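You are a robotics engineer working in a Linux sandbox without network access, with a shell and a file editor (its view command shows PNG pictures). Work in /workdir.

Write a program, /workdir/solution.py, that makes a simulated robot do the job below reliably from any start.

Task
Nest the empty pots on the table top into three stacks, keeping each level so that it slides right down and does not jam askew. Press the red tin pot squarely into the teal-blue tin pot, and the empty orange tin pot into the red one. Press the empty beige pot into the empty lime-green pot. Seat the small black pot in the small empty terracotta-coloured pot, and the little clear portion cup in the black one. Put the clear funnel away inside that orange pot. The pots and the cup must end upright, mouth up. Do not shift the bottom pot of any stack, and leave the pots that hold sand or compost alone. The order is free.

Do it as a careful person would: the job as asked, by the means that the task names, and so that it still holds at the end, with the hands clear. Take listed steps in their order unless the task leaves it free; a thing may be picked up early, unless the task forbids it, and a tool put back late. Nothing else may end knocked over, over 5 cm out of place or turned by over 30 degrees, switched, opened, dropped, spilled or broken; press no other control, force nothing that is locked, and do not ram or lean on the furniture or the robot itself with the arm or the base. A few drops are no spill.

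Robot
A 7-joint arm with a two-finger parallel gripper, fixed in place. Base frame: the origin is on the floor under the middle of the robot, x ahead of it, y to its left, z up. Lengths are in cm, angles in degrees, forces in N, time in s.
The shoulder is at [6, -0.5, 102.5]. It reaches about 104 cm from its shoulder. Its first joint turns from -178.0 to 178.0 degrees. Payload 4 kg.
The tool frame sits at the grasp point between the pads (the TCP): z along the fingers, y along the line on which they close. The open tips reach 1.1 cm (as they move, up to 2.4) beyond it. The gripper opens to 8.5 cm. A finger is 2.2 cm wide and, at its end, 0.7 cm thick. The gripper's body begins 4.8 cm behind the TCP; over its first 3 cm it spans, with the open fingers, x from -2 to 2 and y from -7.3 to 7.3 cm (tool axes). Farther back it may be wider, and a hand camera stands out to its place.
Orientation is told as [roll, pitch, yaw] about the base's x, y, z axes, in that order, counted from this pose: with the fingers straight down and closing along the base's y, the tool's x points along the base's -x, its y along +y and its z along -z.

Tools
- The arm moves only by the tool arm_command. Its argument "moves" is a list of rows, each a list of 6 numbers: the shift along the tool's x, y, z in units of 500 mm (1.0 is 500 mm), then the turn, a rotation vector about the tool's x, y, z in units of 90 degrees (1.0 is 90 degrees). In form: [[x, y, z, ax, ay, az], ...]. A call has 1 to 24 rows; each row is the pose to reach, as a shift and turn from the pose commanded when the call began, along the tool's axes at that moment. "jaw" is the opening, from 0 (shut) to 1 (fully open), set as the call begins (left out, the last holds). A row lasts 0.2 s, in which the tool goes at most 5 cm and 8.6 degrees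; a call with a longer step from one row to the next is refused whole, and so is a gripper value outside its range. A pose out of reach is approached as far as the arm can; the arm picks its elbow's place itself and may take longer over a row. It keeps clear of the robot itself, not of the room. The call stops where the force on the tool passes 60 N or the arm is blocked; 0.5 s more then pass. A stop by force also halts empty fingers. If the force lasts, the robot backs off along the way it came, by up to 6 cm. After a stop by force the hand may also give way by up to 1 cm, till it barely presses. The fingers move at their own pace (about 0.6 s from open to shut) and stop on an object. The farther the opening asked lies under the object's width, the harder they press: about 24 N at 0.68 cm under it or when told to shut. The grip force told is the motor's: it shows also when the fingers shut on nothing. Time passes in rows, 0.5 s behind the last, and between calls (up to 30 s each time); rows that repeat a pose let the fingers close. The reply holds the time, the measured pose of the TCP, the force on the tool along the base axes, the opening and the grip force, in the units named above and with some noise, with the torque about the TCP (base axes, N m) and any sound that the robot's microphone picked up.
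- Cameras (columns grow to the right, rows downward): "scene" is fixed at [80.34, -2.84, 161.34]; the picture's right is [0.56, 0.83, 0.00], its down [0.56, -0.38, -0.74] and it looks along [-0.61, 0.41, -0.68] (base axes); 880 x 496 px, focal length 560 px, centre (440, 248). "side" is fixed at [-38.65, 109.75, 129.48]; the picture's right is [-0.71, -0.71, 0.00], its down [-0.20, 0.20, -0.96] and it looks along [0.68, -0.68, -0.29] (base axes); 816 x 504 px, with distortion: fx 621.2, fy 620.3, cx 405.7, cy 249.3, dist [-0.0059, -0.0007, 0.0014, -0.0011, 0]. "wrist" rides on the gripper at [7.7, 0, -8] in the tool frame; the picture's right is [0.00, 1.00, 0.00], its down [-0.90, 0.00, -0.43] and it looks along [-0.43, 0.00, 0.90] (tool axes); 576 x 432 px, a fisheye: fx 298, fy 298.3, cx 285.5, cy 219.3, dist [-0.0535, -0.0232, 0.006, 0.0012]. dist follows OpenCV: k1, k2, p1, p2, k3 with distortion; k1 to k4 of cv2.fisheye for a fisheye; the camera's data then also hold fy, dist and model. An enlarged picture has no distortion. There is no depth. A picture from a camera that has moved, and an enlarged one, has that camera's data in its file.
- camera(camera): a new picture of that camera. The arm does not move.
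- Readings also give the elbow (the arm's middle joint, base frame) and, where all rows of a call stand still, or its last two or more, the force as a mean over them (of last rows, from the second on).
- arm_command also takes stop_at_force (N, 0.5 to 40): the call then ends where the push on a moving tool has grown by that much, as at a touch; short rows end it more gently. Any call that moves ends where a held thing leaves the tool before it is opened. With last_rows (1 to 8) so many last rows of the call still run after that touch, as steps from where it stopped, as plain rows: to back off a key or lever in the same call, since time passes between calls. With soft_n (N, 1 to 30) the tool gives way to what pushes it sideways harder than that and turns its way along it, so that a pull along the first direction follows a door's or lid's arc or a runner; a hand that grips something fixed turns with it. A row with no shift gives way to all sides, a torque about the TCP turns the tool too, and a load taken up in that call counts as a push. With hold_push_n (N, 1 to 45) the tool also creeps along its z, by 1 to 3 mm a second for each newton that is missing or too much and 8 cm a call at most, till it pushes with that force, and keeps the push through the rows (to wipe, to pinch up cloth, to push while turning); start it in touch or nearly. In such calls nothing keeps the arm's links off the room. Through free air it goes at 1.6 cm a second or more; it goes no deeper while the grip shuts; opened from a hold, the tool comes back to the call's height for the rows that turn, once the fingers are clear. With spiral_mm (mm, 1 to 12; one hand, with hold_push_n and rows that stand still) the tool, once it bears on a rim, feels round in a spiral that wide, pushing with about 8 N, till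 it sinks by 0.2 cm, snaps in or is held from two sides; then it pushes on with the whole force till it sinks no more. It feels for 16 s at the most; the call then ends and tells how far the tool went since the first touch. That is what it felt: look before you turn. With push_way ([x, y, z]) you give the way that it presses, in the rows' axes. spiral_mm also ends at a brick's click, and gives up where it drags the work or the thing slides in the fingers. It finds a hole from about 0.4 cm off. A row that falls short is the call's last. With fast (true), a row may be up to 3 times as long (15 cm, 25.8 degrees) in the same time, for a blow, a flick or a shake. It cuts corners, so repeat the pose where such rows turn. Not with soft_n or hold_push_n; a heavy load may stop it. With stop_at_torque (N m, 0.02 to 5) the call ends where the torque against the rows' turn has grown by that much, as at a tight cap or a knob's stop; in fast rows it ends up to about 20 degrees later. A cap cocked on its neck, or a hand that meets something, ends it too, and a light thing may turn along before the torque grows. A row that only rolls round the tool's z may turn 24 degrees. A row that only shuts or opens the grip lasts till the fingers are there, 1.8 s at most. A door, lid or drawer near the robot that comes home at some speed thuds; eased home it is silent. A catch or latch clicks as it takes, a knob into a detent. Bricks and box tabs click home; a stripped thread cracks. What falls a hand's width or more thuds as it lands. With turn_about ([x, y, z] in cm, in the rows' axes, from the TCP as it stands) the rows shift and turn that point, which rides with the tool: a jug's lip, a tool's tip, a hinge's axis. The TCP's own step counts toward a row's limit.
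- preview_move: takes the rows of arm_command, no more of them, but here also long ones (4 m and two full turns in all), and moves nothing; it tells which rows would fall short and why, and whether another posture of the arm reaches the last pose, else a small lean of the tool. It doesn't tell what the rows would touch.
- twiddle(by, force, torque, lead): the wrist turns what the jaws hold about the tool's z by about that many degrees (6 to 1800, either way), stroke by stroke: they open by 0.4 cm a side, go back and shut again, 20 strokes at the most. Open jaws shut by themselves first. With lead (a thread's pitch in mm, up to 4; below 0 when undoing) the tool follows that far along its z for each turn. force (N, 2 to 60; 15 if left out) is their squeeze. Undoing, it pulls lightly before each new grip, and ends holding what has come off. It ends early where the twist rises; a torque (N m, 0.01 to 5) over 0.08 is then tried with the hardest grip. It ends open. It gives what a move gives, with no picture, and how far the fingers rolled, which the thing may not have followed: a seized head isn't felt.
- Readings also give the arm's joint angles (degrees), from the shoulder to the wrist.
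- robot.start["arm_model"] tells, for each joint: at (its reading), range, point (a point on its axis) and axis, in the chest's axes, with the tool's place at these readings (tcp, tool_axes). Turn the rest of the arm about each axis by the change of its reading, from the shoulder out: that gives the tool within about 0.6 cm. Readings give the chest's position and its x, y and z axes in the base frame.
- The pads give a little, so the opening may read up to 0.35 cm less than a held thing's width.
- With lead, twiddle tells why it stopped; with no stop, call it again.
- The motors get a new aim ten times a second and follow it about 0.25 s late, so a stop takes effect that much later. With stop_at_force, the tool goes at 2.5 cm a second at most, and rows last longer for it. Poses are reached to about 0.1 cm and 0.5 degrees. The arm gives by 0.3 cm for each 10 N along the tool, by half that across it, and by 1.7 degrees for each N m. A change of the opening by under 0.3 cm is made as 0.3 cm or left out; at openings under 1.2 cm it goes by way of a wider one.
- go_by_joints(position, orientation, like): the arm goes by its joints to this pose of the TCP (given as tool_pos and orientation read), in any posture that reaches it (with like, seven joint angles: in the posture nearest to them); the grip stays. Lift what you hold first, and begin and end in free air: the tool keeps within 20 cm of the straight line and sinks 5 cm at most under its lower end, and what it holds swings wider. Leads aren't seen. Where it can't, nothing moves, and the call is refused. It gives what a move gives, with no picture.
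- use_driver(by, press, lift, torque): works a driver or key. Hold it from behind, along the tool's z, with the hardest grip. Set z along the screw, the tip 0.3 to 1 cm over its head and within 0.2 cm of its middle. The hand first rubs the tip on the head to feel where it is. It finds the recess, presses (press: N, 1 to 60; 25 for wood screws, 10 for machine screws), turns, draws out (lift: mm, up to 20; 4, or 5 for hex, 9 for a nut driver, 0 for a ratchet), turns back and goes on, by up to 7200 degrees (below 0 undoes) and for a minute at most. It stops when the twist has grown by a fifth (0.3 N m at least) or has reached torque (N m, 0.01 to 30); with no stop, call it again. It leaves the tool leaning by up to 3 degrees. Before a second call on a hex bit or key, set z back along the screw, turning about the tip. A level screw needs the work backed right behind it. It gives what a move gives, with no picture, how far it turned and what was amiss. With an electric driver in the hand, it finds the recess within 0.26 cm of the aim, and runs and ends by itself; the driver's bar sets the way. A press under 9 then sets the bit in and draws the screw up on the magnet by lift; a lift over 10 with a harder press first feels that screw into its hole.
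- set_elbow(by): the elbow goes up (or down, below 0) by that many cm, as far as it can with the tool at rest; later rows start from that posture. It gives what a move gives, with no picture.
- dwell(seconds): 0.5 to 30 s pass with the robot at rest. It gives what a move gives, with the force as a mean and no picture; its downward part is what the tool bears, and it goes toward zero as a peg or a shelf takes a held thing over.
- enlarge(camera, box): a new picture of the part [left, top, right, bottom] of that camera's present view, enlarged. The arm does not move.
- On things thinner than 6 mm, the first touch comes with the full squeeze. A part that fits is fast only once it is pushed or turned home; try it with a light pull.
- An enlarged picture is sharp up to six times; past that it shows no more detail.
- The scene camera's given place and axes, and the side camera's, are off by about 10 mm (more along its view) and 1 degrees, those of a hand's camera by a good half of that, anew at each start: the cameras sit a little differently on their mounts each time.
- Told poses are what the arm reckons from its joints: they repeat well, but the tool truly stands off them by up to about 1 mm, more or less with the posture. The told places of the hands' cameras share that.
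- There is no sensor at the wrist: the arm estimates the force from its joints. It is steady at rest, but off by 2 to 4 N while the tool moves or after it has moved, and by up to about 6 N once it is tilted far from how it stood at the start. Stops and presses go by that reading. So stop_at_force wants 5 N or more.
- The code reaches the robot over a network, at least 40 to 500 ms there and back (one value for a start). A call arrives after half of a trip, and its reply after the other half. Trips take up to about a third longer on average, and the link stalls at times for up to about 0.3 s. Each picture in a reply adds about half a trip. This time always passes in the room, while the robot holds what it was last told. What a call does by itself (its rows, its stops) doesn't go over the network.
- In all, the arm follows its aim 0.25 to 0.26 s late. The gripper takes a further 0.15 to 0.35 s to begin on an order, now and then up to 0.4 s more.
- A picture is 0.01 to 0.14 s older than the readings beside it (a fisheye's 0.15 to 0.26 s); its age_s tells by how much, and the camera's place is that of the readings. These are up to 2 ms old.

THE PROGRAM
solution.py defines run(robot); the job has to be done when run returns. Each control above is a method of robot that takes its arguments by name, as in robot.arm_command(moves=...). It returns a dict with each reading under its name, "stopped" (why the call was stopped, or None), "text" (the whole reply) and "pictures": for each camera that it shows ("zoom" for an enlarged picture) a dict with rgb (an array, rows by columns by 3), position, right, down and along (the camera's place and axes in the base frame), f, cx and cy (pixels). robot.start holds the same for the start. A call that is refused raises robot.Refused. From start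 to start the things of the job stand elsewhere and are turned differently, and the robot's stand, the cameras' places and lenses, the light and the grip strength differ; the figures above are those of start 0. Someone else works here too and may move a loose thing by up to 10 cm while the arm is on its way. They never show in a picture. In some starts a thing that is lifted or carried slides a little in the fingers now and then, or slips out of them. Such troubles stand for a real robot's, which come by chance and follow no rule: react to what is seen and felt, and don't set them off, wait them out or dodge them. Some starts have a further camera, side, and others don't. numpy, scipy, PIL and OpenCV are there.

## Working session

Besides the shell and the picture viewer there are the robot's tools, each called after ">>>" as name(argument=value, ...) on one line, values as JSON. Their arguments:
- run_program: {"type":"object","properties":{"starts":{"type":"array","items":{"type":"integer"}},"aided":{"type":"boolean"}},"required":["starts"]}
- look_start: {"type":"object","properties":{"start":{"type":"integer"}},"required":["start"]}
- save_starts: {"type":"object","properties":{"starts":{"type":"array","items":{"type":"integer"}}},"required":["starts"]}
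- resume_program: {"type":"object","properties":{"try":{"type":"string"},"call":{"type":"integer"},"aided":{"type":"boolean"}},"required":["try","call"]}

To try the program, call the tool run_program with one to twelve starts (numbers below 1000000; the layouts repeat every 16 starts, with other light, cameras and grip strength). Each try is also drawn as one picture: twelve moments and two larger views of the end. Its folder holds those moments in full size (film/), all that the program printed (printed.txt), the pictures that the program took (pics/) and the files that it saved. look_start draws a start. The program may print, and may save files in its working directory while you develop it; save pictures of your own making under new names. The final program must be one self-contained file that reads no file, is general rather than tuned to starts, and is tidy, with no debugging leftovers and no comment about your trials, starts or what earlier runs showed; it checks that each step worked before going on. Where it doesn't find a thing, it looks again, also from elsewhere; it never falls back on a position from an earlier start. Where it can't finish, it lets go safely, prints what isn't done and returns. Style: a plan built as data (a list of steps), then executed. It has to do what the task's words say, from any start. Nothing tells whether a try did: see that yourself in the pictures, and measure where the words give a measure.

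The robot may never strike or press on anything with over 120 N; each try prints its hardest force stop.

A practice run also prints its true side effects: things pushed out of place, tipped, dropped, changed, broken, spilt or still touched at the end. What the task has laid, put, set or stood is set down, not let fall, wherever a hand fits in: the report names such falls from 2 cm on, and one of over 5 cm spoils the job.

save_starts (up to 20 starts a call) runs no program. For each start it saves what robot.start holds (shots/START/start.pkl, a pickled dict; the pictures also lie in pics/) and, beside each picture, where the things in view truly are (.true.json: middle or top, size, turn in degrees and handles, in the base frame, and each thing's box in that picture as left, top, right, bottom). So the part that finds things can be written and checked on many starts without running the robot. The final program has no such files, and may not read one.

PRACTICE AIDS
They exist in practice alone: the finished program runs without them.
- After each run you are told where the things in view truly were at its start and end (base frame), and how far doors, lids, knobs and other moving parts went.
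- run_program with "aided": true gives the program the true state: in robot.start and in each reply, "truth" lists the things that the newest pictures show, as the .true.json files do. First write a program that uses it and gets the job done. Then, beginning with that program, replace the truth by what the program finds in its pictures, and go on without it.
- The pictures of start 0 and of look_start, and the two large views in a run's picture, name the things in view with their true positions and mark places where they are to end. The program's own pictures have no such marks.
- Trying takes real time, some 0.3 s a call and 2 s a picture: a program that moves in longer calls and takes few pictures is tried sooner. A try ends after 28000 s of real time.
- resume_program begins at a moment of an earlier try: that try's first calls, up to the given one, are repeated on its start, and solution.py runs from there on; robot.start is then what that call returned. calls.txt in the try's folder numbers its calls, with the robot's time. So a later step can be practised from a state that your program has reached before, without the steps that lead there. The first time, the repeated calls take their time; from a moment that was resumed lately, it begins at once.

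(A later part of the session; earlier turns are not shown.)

```bash
cd /workdir && cat src/*.py | head -700
```

```text
"""Nest the empty pots into three stacks and put the funnel away in the orange one.

The wrist camera is calibrated on the pots' rims and then finds everything.  A pot
is pinched by its wall, measured in the hand, levelled, lowered and pressed home.
The hand fits deep into a pot only when nearly shut, so the funnel is first stood
on its mouth and then lowered in by its spout.  Each step is checked by a look and
tried again if need be; a pot that has toppled is stood up first.

Lengths are in cm, angles in degrees, forces in N; a pose is a 4 x 4 matrix in the
base frame.
"""
import contextlib
import functools
import itertools
import math
from dataclasses import dataclass
from typing import Callable

import cv2
import numpy as np
from numpy.linalg import inv, norm
from scipy.optimize import least_squares
from scipy.spatial.transform import Rotation


@dataclass(frozen=True)
class Shape:
    """An upright, tapered pot."""
    radius: float       # outside of the rim
    rim: float          # width of the rim
    wall: float         # radius of the wall's middle, at the top
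    foot: float         # radius at the bottom
    height: float
    taper: float        # lean of the wall


NAMES = {"teal": "teal-blue tin pot", "red": "red tin pot", "orange": "orange tin pot",
         "lime": "lime-green pot", "beige": "beige pot", "terracotta": "terracotta-coloured pot",
         "black": "black pot", "cup": "portion cup", "funnel": "funnel"}
SHAPES = {
    "teal": Shape(6.52, 0.3, 5.95, 4.55, 13.2, 6.8),
    "red": Shape(6.66, 0.3, 6.14, 4.6, 13.4, 6.8),
    "orange": Shape(6.56, 0.3, 6.0, 4.55, 13.2, 6.8),
    "lime": Shape(5.95, 0.25, 5.62, 4.35, 11.0, 7.5),
    "beige": Shape(5.77, 0.25, 5.52, 4.3, 10.6, 7.5),
    "terracotta": Shape(4.03, 0.3, 3.55, 2.75, 6.2, 8.0),
    "black": Shape(4.03, 0.3, 3.55, 2.75, 6.2, 8.0),
    "cup": Shape(2.72, 0.25, 2.42, 1.8, 4.2, 9.0),
}
COLOURS = {     # ranges of hue, saturation and value
    "teal": ((165, 208), (0.22, 1), (0.08, 1)),
    "red": ((-22, 2), (0.6, 1), (0.15, 1)),
    "orange": ((8, 42), (0.78, 1), (0.45, 1)),
    "lime": ((52, 80), (0.45, 1), (0.3, 1)),
    "beige": ((28, 54), (0.18, 0.66), (0.35, 1)),
    "terracotta": ((2, 24), (0.55, 1), (0.08, 0.75)),
    "black": ((0, 360), (0, 0.62), (0, 0.35)),
    "cup": ((0, 360), (0, 0.35), (0.35, 1)),
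    "funnel": ((0, 360), (0, 0.5), (0.2, 1)),
    "terrarium": ((45, 125), (0.35, 1), (0.05, 0.9)),
}
FUNNEL_LENGTH = 8.0
FUNNEL_PROFILE = ((0.0, 3.0), (0.5, 3.0), (4.3, 0.52), (8.0, 0.39))   # (from the mouth, radius)
FUNNEL_REST = 19.0      # lying on its side, it points this far down to the spout
# A glass terrarium as steps of (radius, top).
JAR_PROFILE = ((11.3, 9), (11.1, 10), (10.8, 11), (10.5, 12), (10.1, 13), (9.6, 14), (9.1, 15), (8.5, 16),
               (7.9, 17), (7.3, 18), (6.6, 20), (5.3, 22), (4.6, 27.2))
CLUTTER_HEIGHT = 6.0    # corks, pebbles and sticks stay under this

UP = np.array([0.0, 0.0, 1.0])
HAND_DOWN = np.diag([-1.0, 1.0, -1.0])
SHOULDER = np.array([6.0, 0.0, 102.5])
UPPER_ARM, FOREARM, WRIST_TO_TCP = 42.08, 31.43, 30.95
MAST_AZIMUTH = 110.0    # farther left, the upper arm meets the robot's own mast
FULL_OPENING = 8.5


class StepFailed(Exception):
    """This attempt at a step did not work."""


# ------------------------------------------------------------------ geometry

def sin(angle):
    return np.sin(np.radians(angle))


def cos(angle):
    return np.cos(np.radians(angle))


def unit(v):
    return v / np.maximum(norm(v, axis=-1, keepdims=True), 1e-9)


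def heading(angle):
    """Level unit vector(s) at this azimuth."""
    return np.stack([cos(angle), sin(angle), np.zeros(np.shape(angle))], -1)


def azimuth(v):
    return math.degrees(math.atan2(v[1], v[0]))


def angle_between(a, b):
    return np.degrees(np.arccos(np.clip((unit(a) * unit(b)).sum(-1), -1, 1)))


def level_distance(a, b):
    return math.hypot(a[0] - b[0], a[1] - b[1])


def origin(poses):
    return poses[..., :3, 3]


def tilt(pose):
    return angle_between(pose[:3, 2], UP)


def is_toppled(pose):
    return tilt(pose) > 35


def rotation(axis, angle):
    return Rotation.from_rotvec(unit(np.asarray(axis, float)) * math.radians(angle)).as_matrix()


def rotation_onto(a, b):
    """The smallest rotation that takes direction a to direction b."""
    return rotation(np.cross(a, b), angle_between(a, b))


def make_pose(position, axes=np.eye(3)):
    pose = np.eye(4)
    pose[:3, :3], pose[:3, 3] = axes, position
    return pose


def tool_axes(y, z):
    return np.stack([np.cross(y, z), y, z], 1)


def along_axis(position, axis):
    """The pose of a round thing that lies or leans: its z is this axis and its y is level."""
    return make_pose(position, tool_axes(heading(azimuth(axis) + 90), axis))


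def moved(poses, shift):
    poses = np.array(poses)
    poses[..., :3, 3] += shift
    return poses


def backed_off(poses, distance):
    return moved(poses, -distance * poses[..., :3, 2])


def all_round(pose):
    """The pose turned about its own z, in steps of 10 degrees."""
    return pose @ np.array([make_pose(0, rotation(UP, angle)) for angle in range(0, 360, 10)])


def leaning(angle):
    """A turn about y, as a pose."""
    return make_pose(0, rotation((0, 1, 0), angle))


def transform(poses, points):
    """These points as one pose, or each of many, places them."""
    shift = origin(poses) if poses.ndim == 2 else origin(poses)[:, None]
    return points @ np.swapaxes(poses[..., :3, :3], -1, -2) + shift


def pose_gap(a, b):
    """Distance and angle between two poses."""
    turn = Rotation.from_matrix(a[:3, :3].T @ b[:3, :3]).magnitude()
    return norm(a[:3, 3] - b[:3, 3]), math.degrees(turn)


def twist(a, b):
    """The part of the turn from pose a to pose(s) b that is about the vertical."""
    _, _, z, w = Rotation.from_matrix(b[..., :3, :3] @ a[:3, :3].T).as_quat().T
    return (2 * np.degrees(np.arctan2(z, w)) + 180) % 360 - 180


def around_robot(distance, angle, height):
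    return SHOULDER * [1, 1, 0] + distance * heading(angle) + height * UP


def bearing(pose):
    """The azimuth at which the pose lies from the shoulder."""
    return azimuth(origin(pose) - SHOULDER)


def interpolate(a, b, step, turn, spin=None):
    """Poses from a (left out) to b on an arc round the robot; spin is the turn about the vertical."""
    spin = twist(a, b) if spin is None else spin
    rest = Rotation.from_matrix((rotation(UP, spin) @ a[:3, :3]).T @ b[:3, :3]).as_rotvec()
    whole_turn = abs(spin) + math.degrees(norm(rest))
    count = max(1, math.ceil(pose_gap(a, b)[0] / step), math.ceil(whole_turn / turn))
    t = np.arange(1, count + 1)[:, None] / count
    first, last = (np.array([level_distance(origin(pose), SHOULDER), bearing(pose), pose[2, 3]])
                   for pose in (a, b))
    distance, angle, height = (first + t * (last - first)).T
    poses = np.tile(np.eye(4), (count, 1, 1))
    poses[:, :3, 3] = around_robot(distance[:, None], angle, height[:, None])
    poses[:, :3, :3] = (Rotation.from_rotvec(t * UP * math.radians(spin)).as_matrix()
                        @ a[:3, :3] @ Rotation.from_rotvec(t * rest).as_matrix())
    return poses


# ------------------------------------------------------- the arm and its room

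def link_angle(opening):
    return math.degrees(math.asin((opening / 2 - 0.57) / 5.75))


def tip_reach(opening):
    """How far the finger tips stand out beyond the TCP."""
    return 1.1 + 5.75 * (cos(link_angle(opening)) - cos(40))


def hand_spheres(opening):
    """The hand and wrist as spheres (x, y, z, radius) in the tool frame."""
    half, tip, crank = opening / 2, tip_reach(opening), 33.2 - link_angle(opening)
    low = np.array([half + 2.55, tip - 5.1])
    high = np.array([3.06 + 3.17 * cos(crank), -8.35 + 3.17 * sin(crank)])
    spheres = [(0, 0, -7, 2.6), (8.2, 0, -10.2, 2.1), (-4.1, 0, -10.4, 2.6), (0, 0, -13.5, 4.1),
               (0, 0, -17, 4.2), (0, 0, -21, 4.5), (0, 0, -25, 4.8), (0, 0, -WRIST_TO_TCP, 5.6)]
    for side in (-1, 1):
        spheres += [(x, side * (half + 0.6), tip - back, 0.75)
                    for x in (-0.45, 0.45) for back in (0.7, 2.0, 3.4)]
        spheres += [(0, side * y, z, 1.3) for y, z in (low, (low + high) / 2, high)]
        spheres += [(0, side * 2.3, -9, 2.4), (5.5, side * 2.5, -15.8, 2.4)]
    return np.array(spheres, float)


def posture(poses):
    """Wrist and elbow (held high) for each pose, and the room (cm) left to the joints' limits."""
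    x, z = poses[:, :3, 0], poses[:, :3, 2]
    wrist = poses[:, :3, 3] - WRIST_TO_TCP * z
    span = norm(wrist - SHOULDER, axis=1, keepdims=True)
    out = (wrist - SHOULDER) / span
    along = np.minimum((UPPER_ARM ** 2 - FOREARM ** 2 + span ** 2) / (2 * span), UPPER_ARM)
    above = unit(UP - out * out[:, 2:])
    elbow = SHOULDER + along * out + np.sqrt(UPPER_ARM ** 2 - along ** 2) * above
    forearm = unit(wrist - elbow)
    side = unit(np.cross(out, above))
    bend_axis = unit(np.cross(z, forearm))
    joint1 = np.degrees(np.arctan2(out[:, 1], out[:, 0]))
    joint2 = 90 - angle_between(elbow - SHOULDER, out * [1, 1, 0])
    joint5 = angle_between(bend_axis, side)
    joint6 = angle_between(forearm, z)
    joint7 = angle_between(x, np.cross(bend_axis, z))
    room = np.min([73.0 - span[:, 0], span[:, 0] - 30.0, (MAST_AZIMUTH - joint1) / 3, (joint2 - 5) / 2,
                   (135 - joint5) / 4, (115 - joint6) / 2, (joint6 - 15) / 4, (165 - joint7) / 4], axis=0)
    return wrist, elbow, room


class Room:
    """Upright cylinders (x, y, radius, top) on a floor, and a hand that moves among them."""

    def __init__(self, cylinders, floor, opening, load=None):
        self.cylinders = np.array(cylinders, float).reshape(-1, 4)
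        self.floor = floor
        self.loaded = load is not None
        self.spheres = hand_spheres(opening)
        if self.loaded:
            self.spheres = np.vstack([self.spheres, load])

    def distance(self, points, floor):
        """How far each point is from the nearby cylinders and from a floor at this height."""
        gap = points[..., 2] - floor
        flat, axes = points.reshape(-1, 3)[:, :2], self.cylinders[:, :2]
        off = norm(axes - np.clip(axes, flat.min(0), flat.max(0)), axis=1)
        for x, y, radius, top in self.cylinders[off < self.cylinders[:, 2] + 10]:
            beside = np.hypot(points[..., 0] - x, points[..., 1] - y) - radius
            over = points[..., 2] - top
            gap = np.minimum(gap, np.hypot(np.maximum(beside, 0), np.maximum(over, 0))
                             + np.minimum(np.maximum(beside, over), 0))
        return gap

    def margins(self, poses):
        """For each pose: its distance from all obstacles and its room to the joints' limits."""
        poses = np.asarray(poses).reshape(-1, 4, 4)
        wrist, elbow, reach = posture(poses)
        forearm = wrist[:, None] + np.linspace(0.15, 1, 7)[:, None] * (elbow - wrist)[:, None]
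        centres = np.concatenate([transform(poses, self.spheres[:, :3]), forearm], 1)
        radii = np.concatenate([self.spheres[:, 3], np.full(7, 4.8)])
        return (self.distance(centres, self.floor) - radii).min(1), reach

    def comfort(self, *stages):
        """A score for each of several ways to work, given by their poses at each stage."""
        gap, reach = (m.reshape(len(stages), -1).min(0) for m in self.margins(stages))
        score = 2 * np.sqrt(np.clip(gap, 0, 4)) + np.sqrt(np.clip(reach, 0, 3))
        return np.where((gap < 0.2) | (reach < 0), -math.inf, score)

    def _leg(self, a, b, least):
        """Cost and poses of the straight way from a to b, turning the way the wrist allows."""
        short = twist(a, b)
        for spin in (short, short - math.copysign(360, short)):
            poses = interpolate(a, b, 2.0, 6.0, spin)
            if posture(poses)[2].min() < least[1]:
                continue
            gap, reach = self.margins(poses)
            if gap.min() >= least[0]:
                tight = 1.5 * np.maximum(4 - gap, 0) ** 2 + np.maximum(2 - reach, 0) ** 2
                return (1 + tight).sum(), (b, spin)
        return math.inf, None

    def _waypoints(self, pose):
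        """Poses above this one, shifted and turned; an empty hand may also point down or outward."""
        out = heading(bearing(pose))
        ways = [pose[:3, 2]] + [out * sin(lean) - UP * cos(lean) for lean in (8, 28) if not self.loaded]
        turns = [rotation(UP, spin) @ rotation_onto(pose[:3, 2], way)
                 for way in ways for spin in (0, -60, 60)]
        shifts = ((0, 0), (-5, 0), (-12, 0), (6, 0), (13, 0), (-4, 9), (-4, -9))
        poses = np.array([make_pose(origin(pose) + rise * UP + ahead * out + aside * np.cross(UP, out),
                                    turn @ pose[:3, :3])
                          for rise in (0, 4, 8, 13, 18, 24) for ahead, aside in shifts for turn in turns])
        return [pose, *poses[self.comfort(poses) > 0]]

    def route(self, start, goal):
        """A list of (pose, spin) that leads clear of everything to the goal, or None."""
        gap, reach = self.margins([start, goal])
        least = (min(0.5, gap[0] - 0.1, max(gap[1] - 0.1, 0.1)), min(0.0, reach[0] - 0.1))
        cost, leg = self._leg(start, goal, least)
        best = (cost, [leg])
        if cost < 1.3 * len(interpolate(start, goal, 2.0, 6.0)) + 2:
            return best[1]
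        firsts = [(*self._leg(start, via, least), via) for via in self._waypoints(start)]
        lasts = [(*self._leg(via, goal, least), via) for via in self._waypoints(goal)]
        pairs = [(a[0] + b[0] + math.dist(origin(a[2]), origin(b[2])) / 2, a, b)
                 for a in firsts if a[1] for b in lasts if b[1]]
        pairs.sort(key=lambda pair: pair[0])
        for tried, (bound, first, last) in enumerate(pairs[:8000]):
            if bound >= best[0] or (tried > 400 and best[0] < math.inf):
                break
            cost, leg = self._leg(first[2], last[2], least)
            if first[0] + cost + last[0] < best[0]:
                best = (first[0] + cost + last[0], [first[1], leg, last[1]])
        return best[1] if best[0] < math.inf else None


class Arm:
    """Moves of the tool to poses in the base frame."""

    def __init__(self, robot):
        self.robot = robot
        self.reading = robot.start

    @property
    def pose(self):
        axes = Rotation.from_euler("xyz", self.reading["orientation"], degrees=True).as_matrix()
        return make_pose(self.reading["tool_pos"], axes @ HAND_DOWN)

    @property
    def opening(self):
        return self.reading["gripper_width"]

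    def send(self, poses, **options):
        """One call through these poses; tells whether it was stopped on the way."""
        steps = inv(self.pose) @ np.asarray(poses)
        turns = Rotation.from_matrix(steps[:, :3, :3]).as_rotvec() / (math.pi / 2)
        rows = np.hstack([steps[:, :3, 3] / 50, turns])
        try:
            self.reading = self.robot.arm_command(moves=rows.tolist(), **options)
< truncated lines 369-397 >
...f, poses, step, turn):
        goal = poses[-1]
        for _ in range(3):
            if self.send(list(poses) + [poses[-1]]):
                raise StepFailed("the move was stopped: " + self.reading["stopped"])
            distance, angle = pose_gap(self.pose, goal)
            if distance < 0.6 and angle < 1.5:
                return
            self.rest()
            distance, angle = pose_gap(self.pose, goal)
            if distance > 6 or angle > 20:
                break
            poses = interpolate(self.pose, goal, step, turn)
        raise StepFailed("the arm fell short of its aim")

    def go(self, goal, step=1.5):
        self.follow([(goal, None)], step, 4.0)

    def travel(self, goal, room):
        """Go to the goal by a route that keeps clear of everything in the room."""
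        legs = room.route(self.pose, goal)
        if legs is None:
            raise StepFailed("there is no clear way")
        self.follow(legs, *((2.0, 5.0) if room.loaded else (3.5, 7.0)))
        self.raise_elbow()

    def raise_elbow(self):
        off = posture(self.pose[None])[1][0] - self.reading["elbow"]
        if norm(off) > 8:
            with contextlib.suppress(self.robot.Refused):
                self.reading = self.robot.set_elbow(by=float(off[2]))

    def feel(self, goal):
        """Go slowly toward the goal; tells whether the tool met something well short of it."""
        for _ in range(2):      # the force is only an estimate, so one stop may be a false one
            poses = interpolate(self.pose, goal, 0.3, 2.0)
            stopped = any(self.send(poses[i:i + 24], stop_at_force=6.0) for i in range(0, len(poses), 24))
            if not stopped or pose_gap(self.pose, goal)[0] < 0.5:
                return False
        return True

    def press_down(self, force):
        way = self.pose[:3, :3].T @ -UP
        self.send([self.pose] * 10, hold_push_n=force, push_way=way.tolist())

    def set_jaw(self, opening):
        self.send([self.pose] * 4, jaw=float(np.clip(opening / FULL_OPENING, 0, 1)))


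def rim_pinch(shape, depth, flip, lean):
    """The tool's pose, in the frame of the mouth's middle, for pinching a pot's wall."""
    out = heading(0)
    down = -(UP * cos(shape.taper) + out * sin(shape.taper))
    normal = out * cos(shape.taper) - UP * sin(shape.taper)
    axes = tool_axes(flip * normal, down) @ rotation((0, 1, 0), lean)
    aside = (axes[:, 2] / cos(lean) - down) * depth / 2     # centres leaning fingers on the curved wall
    tips = out * shape.wall + down * (depth - 0.8 * abs(sin(lean))) + aside
    return make_pose(tips - tip_reach(0.5) * axes[:, 2], axes)


def centred_grip(height, lean=0.0, roll=0.0):
    """The tool's pose, in a body's frame, with the shut tips on its axis at this height."""
    axes = HAND_DOWN @ rotation((1, 0, 0), roll) @ rotation((0, 1, 0), lean)
    return make_pose(UP * height - tip_reach(0.5) * axes[:, 2], axes)


def lying_grip(along, beyond, opening, lean, roll=0.0, flip=1):
    """The tool's pose, in the lying funnel's frame, across a point of its axis; it leans to the spout."""
    down = np.array([cos(lean - FUNNEL_REST), 0, -sin(lean - FUNNEL_REST)])
    grip = make_pose(UP * along + down * (beyond - tip_reach(opening)), tool_axes(flip * heading(-90), down))
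    return make_pose(0, rotation(UP, roll)) @ grip


def body_spheres(name):
    """Small spheres over a thing, in its own frame."""
    if name == "funnel":
        profile = FUNNEL_PROFILE
    else:
        shape = SHAPES[name]
        profile = ((-0.3, shape.radius), (-shape.height / 2, (shape.radius + shape.foot) / 2),
                   (0.3 - shape.height, shape.foot))
    ring = heading(np.arange(0, 360, 30))
    points = np.vstack([ring * max(radius - 0.3, 0) + UP * height for height, radius in profile])
    return np.hstack([points, np.full((len(points), 1), 0.4)])


def placed(pose, spheres):
    return np.hstack([transform(pose, spheres[:, :3]), spheres[:, 3:]])
# ------------------------------------------------------------------ pictures

def hand_hulls(opening):
    """Corner points, in the tool frame, of the parts of the hand that hide things."""
    half, tip = opening / 2, tip_reach(opening)
    finger = [(half - 0.2, tip + 0.2), (half + 1.6, tip + 0.2), (half - 0.2, tip - 4.5),
              (half + 1.6, tip - 4.5)]
    linkage = [(half - 0.2, tip - 3.6), (half + 3.2, tip - 3.8), (7.3, -6.0), (0.3, -6.8)]
    parts = [(1.25, finger), (1.9, linkage), (3.0, [(0, -6.2), (4.5, -6.2), (0, -7), (4.5, -7)])]
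    return [np.array([(x, side * y, z) for x in (-width, width) for y, z in corners])
            for width, corners in parts for side in (-1, 1)]


def sample(image, uv):
    """The image's values at these pixels; zero outside it."""
    flat = uv.reshape(-1, 2).astype(np.float32)
    padded = np.pad(flat, ((0, -len(flat) % 512), (0, 0))).reshape(-1, 512, 2)
    values = cv2.remap(image, padded, None, cv2.INTER_LINEAR)
    return values.reshape((-1,) + image.shape[2:])[:len(flat)].reshape(uv.shape[:-1] + image.shape[2:])


def slopes(image):
    return [cv2.Sobel(image, cv2.CV_32F, *order, scale=1 / 8) for order in ((1, 0), (0, 1))]


def edge_field(image):
    """Colour edges as (strength squared, and that times the cosine and sine of twice their normal)."""
    gx, gy = slopes(image)
    xx, yy, xy = (cv2.transform(product, np.ones((1, 3))) for product in (gx * gx, gy * gy, gx * gy))
    return cv2.merge([xx + yy, xx - yy, 2 * xy])


class View:
    """A picture with its camera."""

    def __init__(self, picture):
        u, _, vt = np.linalg.svd(np.array([picture[k] for k in ("right", "down", "along")], float).T)
        self.told = self.pose = make_pose(picture["position"], u @ vt)
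        self.focal = np.array([picture["f"], picture.get("fy", picture["f"])])
        self.centre = np.array([picture["cx"], picture["cy"]])
        self.fisheye = picture["dist"] if picture.get("model") == "fisheye" else None
        self.rgb = picture["rgb"]
        self.lab = cv2.cvtColor(self.rgb / np.float32(255), cv2.COLOR_RGB2Lab)
        self.clear = np.pad(np.ones(np.array(self.rgb.shape[:2]) - 6, np.float32), 3)
        if self.fisheye is not None:
            rows, columns = np.indices(self.clear.shape)
            self.clear *= np.hypot(columns - self.centre[0], rows - self.centre[1]) < self.focal[0]

    @property
    def eye(self):
        return self.pose[:3, 3]

    def project(self, points, camera=None):
        camera = self.pose if camera is None else camera
        q = (points - camera[:3, 3]) @ camera[:3, :3]
        if self.fisheye is None:
            return q[..., :2] / np.maximum(q[..., 2:], 0.1) * self.focal + self.centre
        r = np.maximum(np.hypot(q[..., 0], q[..., 1]), 1e-9)
        angle = np.minimum(np.arctan2(r, q[..., 2]), 1.4)
        bent = angle * np.polyval([*self.fisheye[::-1], 1], angle ** 2)
        return q[..., :2] * (bent / r)[..., None] * self.focal + self.centre

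    def hide(self, points):
        """Leave out the part of the picture that a body with these corner points covers."""
        pixels = np.clip(self.project(points), -5000, 5000).astype(np.int32)
        hull = cv2.convexHull(pixels)
        cv2.fillConvexPoly(self.clear, hull, 0)
        cv2.polylines(self.clear, [hull], True, 0, 7)

    def pixels_per_cm(self, point):
        return self.focal[0] / norm(point - self.eye)

    @functools.lru_cache(20)
    def coloured(self, name):
        """1 where the picture has this thing's colour."""
        low, high = np.array(COLOURS[name], float).T
        hsv = cv2.cvtColor(cv2.blur(self.rgb / np.float32(255), (3, 3)), cv2.COLOR_RGB2HSV)
        inside = [cv2.inRange(hsv, low + (turn, 0, 0), high + (turn, 0, 0)) for turn in (0, 360)]
        return np.any(inside, 0).astype(np.float32)

    def pale(self):
        """1 where clear plastic can show: on the pale table, but not in its glare."""
        light, a, b = cv2.split(cv2.blur(self.lab, (3, 3)))
        return self.clear * ((25 < light) & (light < 96) & (abs(a) < 14) & (abs(b - 7) < 20))

    @functools.lru_cache(10)
    def blurred(self, blur):
        """The picture's edge field and its yellowness, at this blur (pixels)."""
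        return (edge_field(cv2.GaussianBlur(self.lab, None, blur)) * blur,
                cv2.GaussianBlur(self.lab[..., 2], None, 1.3 * blur))

    def edges(self, uv, normals, blur):
        """The colour's slope across and along lines with these normals."""
        field = sample(self.blurred(blur)[0], uv)
        nx, ny = normals[..., 0], normals[..., 1]
        turned_part = field[..., 1] * (nx * nx - ny * ny) + field[..., 2] * 2 * nx * ny
        return (np.sqrt(np.maximum(field[..., 0] + sign * turned_part, 0) / 2) for sign in (1, -1))

    def yellows(self, uv, directions, blur):
        """Whether the picture gets yellower this way, as it does on leaving clear plastic."""
        yellow = self.blurred(blur)[1]
        return sample(yellow, uv + directions) > sample(yellow, uv - directions)


# ------------------------------------------------- finding things on a level

class Chart:
    """A square of the table, drawn from straight above."""

    def __init__(self, middle, half, cell):
        self.cell = cell
        steps = np.arange(-half, half + cell / 2, cell)
        self.xy = np.dstack(np.meshgrid(middle[0] + steps, middle[1] + steps))

    def _cast(self, view, height):
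        """For the cells at this height: their pixels, how well they are seen, and their colours."""
        points = np.dstack([self.xy, np.full(self.xy.shape[:2], height)])
        uv = view.project(points).astype(np.float32)
        rays = view.eye - points
        steep = np.maximum(rays[..., 2], 0) ** 2 / (rays ** 2).sum(2)
        seen = cv2.erode(cv2.remap(view.clear, uv, None, cv2.INTER_NEAREST), None) * steep
        blur = max(0.6, 0.35 * self.cell * view.focal[0] / max(view.eye[2] - height, 5))
        lab = cv2.remap(cv2.GaussianBlur(view.lab, None, blur), uv, None, cv2.INTER_LINEAR)
        return uv, seen.astype(np.float32), lab

    def rings(self, views, name, radius, height, spread=0.3):
        """For each cell, from 0 to 1: how much it looks like the middle of this thing's rim."""
        total = 0
        for view in views:
            uv, seen, lab = self._cast(view, height)
            field = edge_field(lab)
            colour = cv2.remap(view.coloured(name), uv, None, cv2.INTER_LINEAR)
            layers = np.dstack([np.ones_like(seen), field[..., 1:] / (field[..., :1] + 4), colour])
            total = total + layers * seen[..., None]
        seen, way_cos, way_sin, colour = cv2.split(total)
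        reach = math.ceil((radius + 2 * spread) / self.cell)
        y, x = np.mgrid[-reach:reach + 1, -reach:reach + 1] * self.cell
        r, angle = np.hypot(x, y), 2 * np.arctan2(y, x)
        ring, disc = np.exp(-0.5 * ((r - radius) / spread) ** 2), r < 0.85 * radius

        def mean(image, kernel, signs=1):
            return cv2.filter2D(image, -1, kernel * signs / kernel.sum(), borderType=cv2.BORDER_CONSTANT)

        edge = mean(way_cos, ring, np.cos(angle)) + mean(way_sin, ring, np.sin(angle))
        filled = mean(colour, disc) / (mean(seen, disc) + 0.05)
        return np.maximum(edge, 0) / (mean(seen, ring) + 0.15) * filled

    def _yellowing(self, views, height):
        """The direction in which the pale table gets yellower, as it does beside clear plastic."""
        total = weight = 0
        for view in views:
            uv, seen, lab = self._cast(view, height)
            seen *= (seen > 0.2) * cv2.remap(view.pale, uv, None, cv2.INTER_LINEAR)
            slope = np.dstack(slopes(lab[..., 2]))
            total = total + slope / (norm(slope, axis=2, keepdims=True) + 0.5) * seen[..., None]
            weight = weight + seen
        return total / (weight[..., None] + 1)

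    def _under(self, fields, levels, point):
        """For each cell: the field's value at this point of a body that lies over the cell."""
        x, y, z = point
        field = fields[abs(levels - z).argmin()]
        return np.roll(field, (-round(y / self.cell), -round(x / self.cell)), (0, 1))

    def funnels(self, views, poses, table):
        """For each lying pose about the base's origin and each cell: how well the funnel shows there."""
        levels = table + np.array([0.2, 0.9, 1.7, 2.6])
        fields = [self._yellowing(views, level) for level in levels]
        scores = []
        for pose in poses:
            votes = [self._under(fields, levels, point) @ outward
                     for point, outward in zip(*funnel_from_above(pose))]
            quarters = np.mean(np.split(np.array(votes), 4), 1)
            scores.append(np.maximum(quarters, 0.01).prod(0) ** 0.25)
        return np.array(scores)

    def toppled_pots(self, views, name, poses, table):
        """The same for a toppled pot: its colour has to fill it and to end beside it."""
        shape, colours = SHAPES[name], [view.coloured(name) for view in views]
        levels = table + np.linspace(0.1, 1.3, 9) * shape.height
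        fields = []
        for level in levels:
            total = weight = 0
            for view, colour in zip(views, colours):
                uv, seen, _ = self._cast(view, level)
                total, weight = total + seen * cv2.remap(colour, uv, None, cv2.INTER_LINEAR), weight + seen
            fields.append(total / (weight + 0.2))
        inside = body_spheres(name)[:, :3] * (0.85, 0.85, 0.9) - 0.05 * shape.height * UP
        outside = [(0, side * (shape.foot + 2), -shape.height * part)
                   for side in (-1, 1) for part in (0.9, 1)]
        outside += [(0, side, -shape.height - 2) for side in (-2, 2)]

        def mean(points):
            return np.mean([self._under(fields, levels, point) for point in points], 0)

        return np.array([mean(transform(pose, inside)) - 0.5 * mean(transform(pose, np.array(outside)))
                         for pose in poses])

    def free_space(self, views, height):
        """For each cell: its distance from all that hides the bare table, thin sticks included."""
        votes, streaks = np.zeros((2,) + self.xy.shape[:2])
        for view in views:
            _, seen, lab = self._cast(view, height)
            bright = (seen > 0.3) & (lab[..., 0] > 45)
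            pale = bright & (np.hypot(lab[..., 1], lab[..., 2]) < 30)
            if pale.any():
                votes += pale * (norm(lab[..., 1:] - np.median(lab[pale, 1:], 0), axis=2) < 11)
            streak = cv2.morphologyEx(lab[..., 2], cv2.MORPH_TOPHAT, np.ones((5, 5)))
            streaks += bright * (np.minimum(streak, 8) - 4)
        bare = cv2.medianBlur((votes >= 2).astype(np.uint8), 5) * (streaks <= 0)
        return cv2.distanceTransform(np.pad(bare[1:-1, 1:-1], 1), cv2.DIST_L2, 5) * self.cell

    def read(self, image, points):
        return sample(image, (points[..., :2] - self.xy[0, 0]) / self.cell)
```

```bash
cd /workdir && cat src/50_job.py
```

```text
# -------------------------------------------------------------------- the job

# How far each thing's mouth stands over that of the pot it belongs in, when it is right down.
RISE = {"red": 3.9, "orange": 2.2, "beige": 2.2, "black": 2.3, "cup": -1.7, "funnel": -13.0}
LIFT = 7.0
STANDING_LEAN = 33.0    # let go at this lean, the funnel settles on its mouth
ROUNDS, ATTEMPTS = 2, 4


@dataclass(frozen=True)
class Handling:
    """A way to hold a thing."""
    grips: list             # (tool pose in the thing's frame, cost)
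    free: float             # the opening on the way in and out
    holding: float          # the opening that is asked for to hold it
    hover: float            # from how far back the fingers go straight in
    leans: tuple = (0,)     # at which the thing may be put down


def pinching(name, depth):
    grips = [(rim_pinch(SHAPES[name], depth, flip, lean), (lean / 15) ** 2)
             for flip in (1, -1) for lean in (0, -12, 12, -22, 22)]
    return Handling(grips, 2.4 if SHAPES[name].radius > 5 else 2.0, 0.0, depth + 1.6)


def pinching_toppled(name):
    grips = [(rim_pinch(SHAPES[name], 1.6, flip, lean), (lean / 40) ** 2)
             for flip in (1, -1) for lean in range(-60, 61, 10)]
    return Handling(grips, 2.6, 0.0, 7.5)


# The fingers are too thick for the gap between the cup and its pot, so they spread inside it.
IN_THE_CUP = Handling([(centred_grip(-1.8, lean, roll), abs(lean) / 20 + abs(roll) / 10)
                       for lean in range(-24, 25, 4) for roll in (0, -5, 5)],
                      0.0, 2.5, 6.5, (0, -5, 5, -10, 10))
ACROSS_THE_FUNNEL = Handling([(lying_grip(0.45, 1.1, 6, lean), abs(lean - 24) / 15)
                              for lean in range(12, 37, 6)], 7.6, 5.0, 7.0)
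# Where there is no room for that, one of these takes the funnel out into the open.
MAKESHIFTS = (
    Handling([(lying_grip(0.45, 1.1, 6, lean, roll, flip), abs(lean) / 30 + abs(roll) / 15)
              for lean in range(-24, 37, 12) for roll in (0, -12, 12) for flip in (1, -1)], 7.2, 5.0, 7.0),
    Handling([(lying_grip(5.6, 0.8 - abs(lean) / 70, 0.9, lean, roll, flip), abs(lean) / 30 + abs(roll) / 15)
              for lean in range(-20, 41, 10) for roll in (0, -10, 10) for flip in (1, -1)], 2.4, 0.0, 7.0))
BY_THE_SPOUT = Handling([(centred_grip(FUNNEL_LENGTH - 1.8, lean), abs(lean) / 4)
                         for lean in (0, -7, 7, -14, 14)], 3.0, 0.0, 5.0)


@dataclass(frozen=True)
class Step:
    text: str
    action: Callable
    check: Callable
    thing: str
    target: str
    force: float = 0.0


class Job:
    """The actions and checks that the plan is made of."""

    def __init__(self, robot):
        self.arm = Arm(robot)
        self.world = World(robot, self.arm)
        self.handling = None
        self.taken_at = None

    # ---- choosing poses

    def best_pose(self, poses, scores, purpose):
        scores = scores - abs(twist(self.arm.pose, poses)) / 250
        if scores.max() == -math.inf:
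            raise StepFailed("the hand has no room " + purpose)
        return poses[scores.argmax()]

    def seat(self, step):
        return make_pose(origin(self.world.poses[step.target]) + RISE[step.thing] * UP)

    def drop(self, step):
        """The way down from over the target's rim to the seat."""
        return (SHAPES[step.thing].height if step.thing in SHAPES else 0) + 1.5 - RISE[step.thing]

    def put_poses(self, step, handling, hold):
        """The tool's poses that seat the thing when it is held like this, with their scores."""
        seats = all_round(self.seat(step))
        poses = np.concatenate([seats @ leaning(lean) @ inv(hold) for lean in handling.leans])
        room = self.world.workroom(min(handling.free, 2.0) + handling.holding, step.thing, step.target)
        costs = np.repeat(np.abs(handling.leans) / 6, len(seats))
        return poses, room.comfort(poses, moved(poses, self.drop(step) * UP)) - costs

    def standing_poses(self, name, handling, hold):
        """The same for standing a toppled pot between where it lies and where it first stood."""
        world = self.world
        spots = np.linspace(world.centre(name), world.first_places[name], 5)
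        poses = np.concatenate([all_round(world.resting(name, spot)) for spot in spots]) @ inv(hold)
        room = world.workroom(handling.free, name)
        gaps = room.distance(spots * (1, 1, 0), -1000) - SHAPES[name].radius
        return poses, (room.comfort(poses, backed_off(poses, LIFT), moved(poses, LIFT * UP))
                       + np.repeat(np.minimum(gaps, 3), len(poses) // len(spots)))

    def take_pose(self, name, handling, put_poses):
        """The tool's pose for taking the thing such that one of put_poses(hold) fits too."""
        room = self.world.workroom(max(handling.free, handling.holding), name)
        places = all_round(self.world.poses[name])
        inward = unit(self.world.middle - origin(places[0])[:2])     # away from the table's edge
        poses, scores = [], []
        for grip, cost in handling.grips:
            picks = places @ grip
            poses.append(picks)
            scores.append(room.comfort(picks, backed_off(picks, handling.hover), moved(picks, LIFT * UP))
                          + put_poses(inv(grip))[1].max() - cost
                          + origin(picks - places)[:, :2] @ inward / 9)
        return self.best_pose(np.concatenate(poses), np.concatenate(scores), "to take it")

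    def pick_pose(self, step, handling):
        """The same for an upright thing that is to be seated."""
        if is_toppled(self.world.poses[step.thing]):
            raise StepFailed("it does not stand")
        return self.take_pose(step.thing, handling, functools.partial(self.put_poses, step, handling))

    def press_pose(self, step, handling):
        """The tool's pose for pressing on the rim, on its high side if it stands askew."""
        place = self.world.poses[step.thing]
        poses = np.concatenate([all_round(make_pose(origin(place))) @ grip for grip, _ in handling.grips])
        costs = np.repeat([cost for _, cost in handling.grips], len(poses) // len(handling.grips))
        higher = -(origin(poses) - origin(place))[:, :2] @ place[:2, 2]
        poses = moved(poses, higher[:, None] * UP)
        room = self.world.workroom(handling.free, step.thing)
        scores = room.comfort(poses, backed_off(poses, handling.hover)) - costs + 5 * higher
        return self.best_pose(poses, scores, "to press it")

    def funnel_picks(self, handling):
        """The tool's poses for taking the lying funnel, with their scores."""
        poses = np.array([self.world.poses["funnel"] @ grip for grip, _ in handling.grips])
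        room = Room(self.world.cylinders(skip=["funnel"]), -math.inf, handling.free)
        scores = room.comfort(poses, backed_off(poses, handling.hover), moved(poses, LIFT * UP))
        return poses, scores - [cost for _, cost in handling.grips]

    def table_pose(self, bare, attitude, next_grips):
        """The tool's pose that sets the funnel down on bare table where one of the next grips fits.

        The funnel's attitude and the next grips are given for a funnel at the base's origin.
        """
        world, (chart, space) = self.world, bare
        room = Room(world.cylinders(), -math.inf, ACROSS_THE_FUNNEL.free)
        all_poses, scores = [np.eye(4)[None]], [[-math.inf]]
        for cell in chart.peaks(space, 4, 4.5, 16):
            spots = all_round(make_pose((*chart.xy[cell], 0)))
            poses = spots @ attitude @ inv(world.hold)
            centres = transform(poses, room.spheres[:, :3])
            clear = (np.maximum(centres[..., 2] - world.table - CLUTTER_HEIGHT, chart.read(space, centres))
                     - room.spheres[:, 3]).min(1)
            later = np.max([room.comfort(spots @ grip, backed_off(spots @ grip, LIFT))
                            for grip in next_grips], 0)
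            all_poses.append(poses)
            scores.append(room.comfort(poses, backed_off(poses, LIFT), moved(poses, LIFT * UP))
                          + later + np.minimum(clear, 2.0) + min(space[cell], 9) / 2)
        return self.best_pose(np.concatenate(all_poses), np.concatenate(scores), "to set it down")

    # ---- handling

    def hover_over(self, name, handling, choose):
        """Go to just short of the grip that choose() gives; gives that grip in the thing's frame."""
        arm, world = self.arm, self.world
        for again in (False, True, True, True):
            expected = world.place(name)
            grip = inv(expected) @ choose()
            arm.travel(backed_off(expected @ grip, handling.hover), world.room())
            seen = world.track(name, [world.look()])
            if not seen and not again:
                world.lost.add(name)
            elif np.less(pose_gap(expected, world.poses[name]), (1.5, 15)).all():
                return grip
        raise StepFailed("it does not stay in its place")

    def grasp(self, name, handling, choose):
        arm, world = self.arm, self.world
        self.handling = handling
        arm.set_jaw(handling.free)
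        grip = self.hover_over(name, handling, choose)
        expected = world.poses[name]
        arm.go(backed_off(expected @ grip, handling.hover - 0.4))
        if arm.feel(expected @ grip):
            raise StepFailed("the fingers met something on the way in")
        if name in POTS:
            seen = world.track(name, [world.look()])
            if not seen or pose_gap(expected, world.poses[name])[0] > 0.8:
                raise StepFailed("it is not between the fingers")
        arm.set_jaw(handling.holding)
        self.check_grip()
        return grip

    def check_grip(self):
        """A grip from outside shows in the opening; one from inside does not."""
        squeezes = self.handling.holding < self.handling.free
        if squeezes and self.arm.opening < self.handling.holding + 0.12:
            raise StepFailed("the fingers are empty")

    def take(self, name, handling, choose):
        arm, world = self.arm, self.world
        world.hold = inv(self.grasp(name, handling, choose))
        world.held = name
        self.taken_at = arm.pose
        arm.go(moved(arm.pose, LIFT * UP), 1.0)
        self.check_grip()
        if name in POTS:
            world.measure_held(world.look())
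            if world.pinch_depth() < 0.6:
                raise StepFailed("it has slid to the finger tips")

    def sees_target(self, step):
        """Find the target's rim from over it, or else from a little aside."""
        arm, world = self.arm, self.world
        over, room = arm.pose, world.room()
        asides = np.array([moved(over, 7 * heading(side) + 2 * UP) for side in range(0, 360, 72)])
        for pose in [over] + list(asides[room.comfort(asides) > 0]):
            if pose is not over:
                arm.travel(pose, room)
            view = world.look()
            if step.thing in POTS:
                world.measure_held(view)
            view.hide(world.held_points())
            if world.track(step.target, [view]):
                return True
        world.lost.add(step.target)
        return False

    def carry_to(self, step):
        """Bring the thing over its target, level; gives the tool's pose that seats it."""
        arm, world = self.arm, self.world
        for _ in range(3):
            expected = origin(self.seat(step))
            goal = self.best_pose(*self.put_poses(step, self.handling, world.hold), "to put it in")
            arm.travel(moved(goal, self.drop(step) * UP), world.room())
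            self.check_grip()
            if not self.sees_target(step):
                raise StepFailed(f"the {NAMES[step.target]} is not where it was")
            if level_distance(expected, origin(self.seat(step))) < 1.5:
                axes = (goal @ world.hold)[:3, :3]
                if step.thing in POTS:
                    axes = rotation_onto(axes[:, 2], UP) @ axes
                goal = make_pose(origin(self.seat(step)), axes) @ inv(world.hold)
                over = moved(goal, self.drop(step) * UP)
                if pose_gap(arm.pose, over)[0] > 3:
                    arm.travel(over, world.room())
                else:
                    arm.go(over)
                return goal
        raise StepFailed(f"the {NAMES[step.target]} does not stay in its place")

    def lower(self, goal, leeway):
        """Feel the way down to the goal, which must be reached within the leeway."""
        self.arm.feel(goal)
        self.check_grip()
        if self.arm.pose[2, 3] > goal[2, 3] + leeway:
            raise StepFailed("it does not slide down")

    def let_go(self, opening, retreat):
        self.arm.set_jaw(opening)
        self.world.held = None
        self.arm.go(backed_off(self.arm.pose, retreat), 1.0)

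    def leave_in(self, step, opening, retreat):
        self.world.poses[step.thing] = self.seat(step)
        self.let_go(opening, retreat)

    # ---- actions

    def is_nested(self, step):
        """Find the thing and its target; tells whether they stand at one place."""
        world = self.world
        world.place(step.target)
        pose = world.place(step.thing)
        nested = step.target in world.stack(step.thing)
        if nested and not world.is_raised(step.thing, pose):
            world.poses[step.thing] = self.seat(step)
        return nested

    def stand_up(self, name):
        """Pinch a toppled pot at its mouth, turn it upright and set it down."""
        arm, world, handling = self.arm, self.world, pinching_toppled(name)
        standing_poses = functools.partial(self.standing_poses, name, handling)
        self.take(name, handling, lambda: self.take_pose(name, handling, standing_poses))
        goal = self.best_pose(*standing_poses(world.hold), "to set it down")
        arm.travel(moved(goal, LIFT * UP), world.room())
        self.lower(goal, 1.5)
        world.poses[name] = world.resting(name, origin(world.held_pose()))
        self.let_go(handling.free, LIFT)
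        world.lost.add(name)

    def nest(self, step):
        """Carry a pot into its target and press it home; if it is in already, press it again."""
        if is_toppled(self.world.place(step.thing)):
            self.stand_up(step.thing)
        if self.is_nested(step):
            handling = pinching(step.thing, 1.4)
            self.grasp(step.thing, handling, lambda: self.press_pose(step, handling))
        else:
            # The outer finger has to stay above the target's rim.
            handling = pinching(step.thing, min(RISE[step.thing] - 0.4, 3.0))
            self.take(step.thing, handling, lambda: self.pick_pose(step, handling))
            self.lower(self.carry_to(step), 1.5)
        self.arm.press_down(step.force)
        self.leave_in(step, 1.8, handling.hover + 1.5)

    def seat_cup(self, step):
        """Carry the cup into its pot; if it is in already, take hold of it there and seat it."""
        if self.is_nested(step):
            self.grasp("cup", IN_THE_CUP, lambda: self.press_pose(step, IN_THE_CUP))
            self.arm.feel(moved(self.arm.pose, -0.5 * UP))
        else:
            self.take("cup", IN_THE_CUP, lambda: self.pick_pose(step, IN_THE_CUP))
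            self.lower(moved(self.carry_to(step), -0.3 * UP), 1.2)
        self.leave_in(step, IN_THE_CUP.free, LIFT)

    def right_funnel(self):
        """Stand the lying funnel on its mouth, or else lay it where there is room for that."""
        arm, world = self.arm, self.world
        bare = world.bare_table()
        handling = next((way for way in (ACROSS_THE_FUNNEL, *MAKESHIFTS)
                         if self.funnel_picks(way)[1].max() > -math.inf), ACROSS_THE_FUNNEL)
        self.take("funnel", handling, lambda: self.best_pose(*self.funnel_picks(handling), "to take it"))
        if handling is ACROSS_THE_FUNNEL:
            height = world.table + FUNNEL_PROFILE[0][1] * sin(STANDING_LEAN)
            attitude = moved(leaning(STANDING_LEAN), height * UP)
            grips = all_round(world.resting("funnel", (0, 0)))[::9] @ BY_THE_SPOUT.grips[0][0]
        else:
            attitude = world.lying_funnel(0)
            grips = [attitude @ ACROSS_THE_FUNNEL.grips[2][0]]
        goal = self.table_pose(bare, attitude, grips)
        arm.travel(moved(goal, LIFT * UP), world.room())
        self.lower(goal, 1.5)
        pose = world.held_pose()
        if handling is ACROSS_THE_FUNNEL:
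            pose = world.resting("funnel", transform(pose, -1.6 * UP))
        world.poses["funnel"] = pose
        self.let_go(handling.free, LIFT)
        world.lost.add("funnel")

    def put_funnel_away(self, step):
        if self.is_nested(step):
            return
        for _ in range(2):
            if is_toppled(self.world.place("funnel")):
                self.right_funnel()
        self.take("funnel", BY_THE_SPOUT, lambda: self.pick_pose(step, BY_THE_SPOUT))
        self.lower(moved(self.carry_to(step), -0.2 * UP), 1.5)
        self.leave_in(step, 1.6, self.drop(step) - 2)

    # ---- checks

    def is_in(self, step):
        return self.world.find_within(step.thing, step.target, self.seat(step))

    def is_right_down(self, step):
        if not self.is_in(step):
            return False
        pose = self.world.poses[step.thing]
        return pose[2, 3] < self.seat(step)[2, 3] + 1.0 and tilt(pose) < 5

    # ---- running the plan

    def put_back(self):
        """Set the thing down where it was taken, or else straight below."""
        arm, world = self.arm, self.world
        try:
            rim = max((pose[2, 3] for name, pose in world.poses.items() if name != world.held
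                       and level_distance(origin(pose), origin(world.held_pose())) < 8), default=0)
            arm.go(moved(arm.pose, max(rim + 1.5 - world.held_points()[:, 2].min(), 0) * UP), 1.0)
            arm.travel(moved(self.taken_at, LIFT * UP), world.room())
            arm.feel(self.taken_at)
        except StepFailed:
            arm.rest()
            self.check_grip()
            arm.feel(moved(arm.pose, (world.table + 0.3 - world.held_points()[:, 2].min()) * UP))

    def back_away(self):
        """Open the fingers and draw them back until the hand is clear."""
        arm, world = self.arm, self.world
        arm.set_jaw(min(self.handling.free, arm.opening + 1.5))
        for _ in range(4):
            farther, room = backed_off(arm.pose, 4), world.room()
            if room.margins(arm.pose)[0] > 1 or room.margins(farther)[1] < 0:
                break
            arm.go(farther, 1.0)

    def recover(self, step):
        """After a failed attempt: set down what is held and draw the hand back."""
        world = self.world
        self.arm.rest(1.0)
        if world.held:
            with contextlib.suppress(StepFailed):
                self.check_grip()
                self.put_back()
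            world.poses[world.held] = world.resting(world.held, origin(world.held_pose()))
            world.held = None
        if self.handling:
            world.lost.add(step.thing)
            with contextlib.suppress(StepFailed):
                self.back_away()

    def carry_out(self, step):
        """Do a step and check it, as often as need be; tells whether it is done."""
        for _ in range(ATTEMPTS):
            self.handling = None
            try:
                if step.thing in self.world.lost:
                    self.world.place(step.target)
                    self.is_in(step)        # it may have dropped into its target
                step.action(self, step)
                if step.check(self, step):
                    return True
                raise StepFailed("it is not seen to be done")
            except StepFailed as failure:
                print(f"{step.text}: {failure}")
                self.recover(step)
        return False

    def withdraw(self):
        """Take the hand up and away from everything."""
        arm, world = self.arm, self.world
        out = azimuth(origin(arm.pose) - SHOULDER)
        poses = all_round(make_pose(around_robot(36, out, world.table + 36), HAND_DOWN))
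        with contextlib.suppress(StepFailed):
            arm.travel(self.best_pose(poses, world.room().comfort(poses), "to withdraw"), world.room())


PLAN = [
    Step("press the red pot into the teal-blue one", Job.nest, Job.is_right_down, "red", "teal", 18),
    Step("press the orange pot into the red one", Job.nest, Job.is_right_down, "orange", "red", 18),
    Step("press the beige pot into the lime-green one", Job.nest, Job.is_right_down, "beige", "lime", 18),
    Step("seat the black pot in the terracotta one", Job.nest, Job.is_right_down, "black", "terracotta", 12),
    Step("seat the cup in the black pot", Job.seat_cup, Job.is_in, "cup", "black"),
    Step("put the funnel away in the orange pot", Job.put_funnel_away, Job.is_in, "funnel", "orange"),
]


def run(robot):
    job = Job(robot)
    try:
        job.world.survey()
    except StepFailed as failure:
        print(f"Nothing is done: {failure}")
        return
    undone = list(PLAN)
    for step in PLAN * ROUNDS:
        waits = any(other.thing == step.target for other in undone)
        if step in undone and not waits and job.carry_out(step):
            undone.remove(step)
    job.withdraw()
    print("Not done: " + "; ".join(step.text for step in undone) if undone else "All steps are done.")
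```

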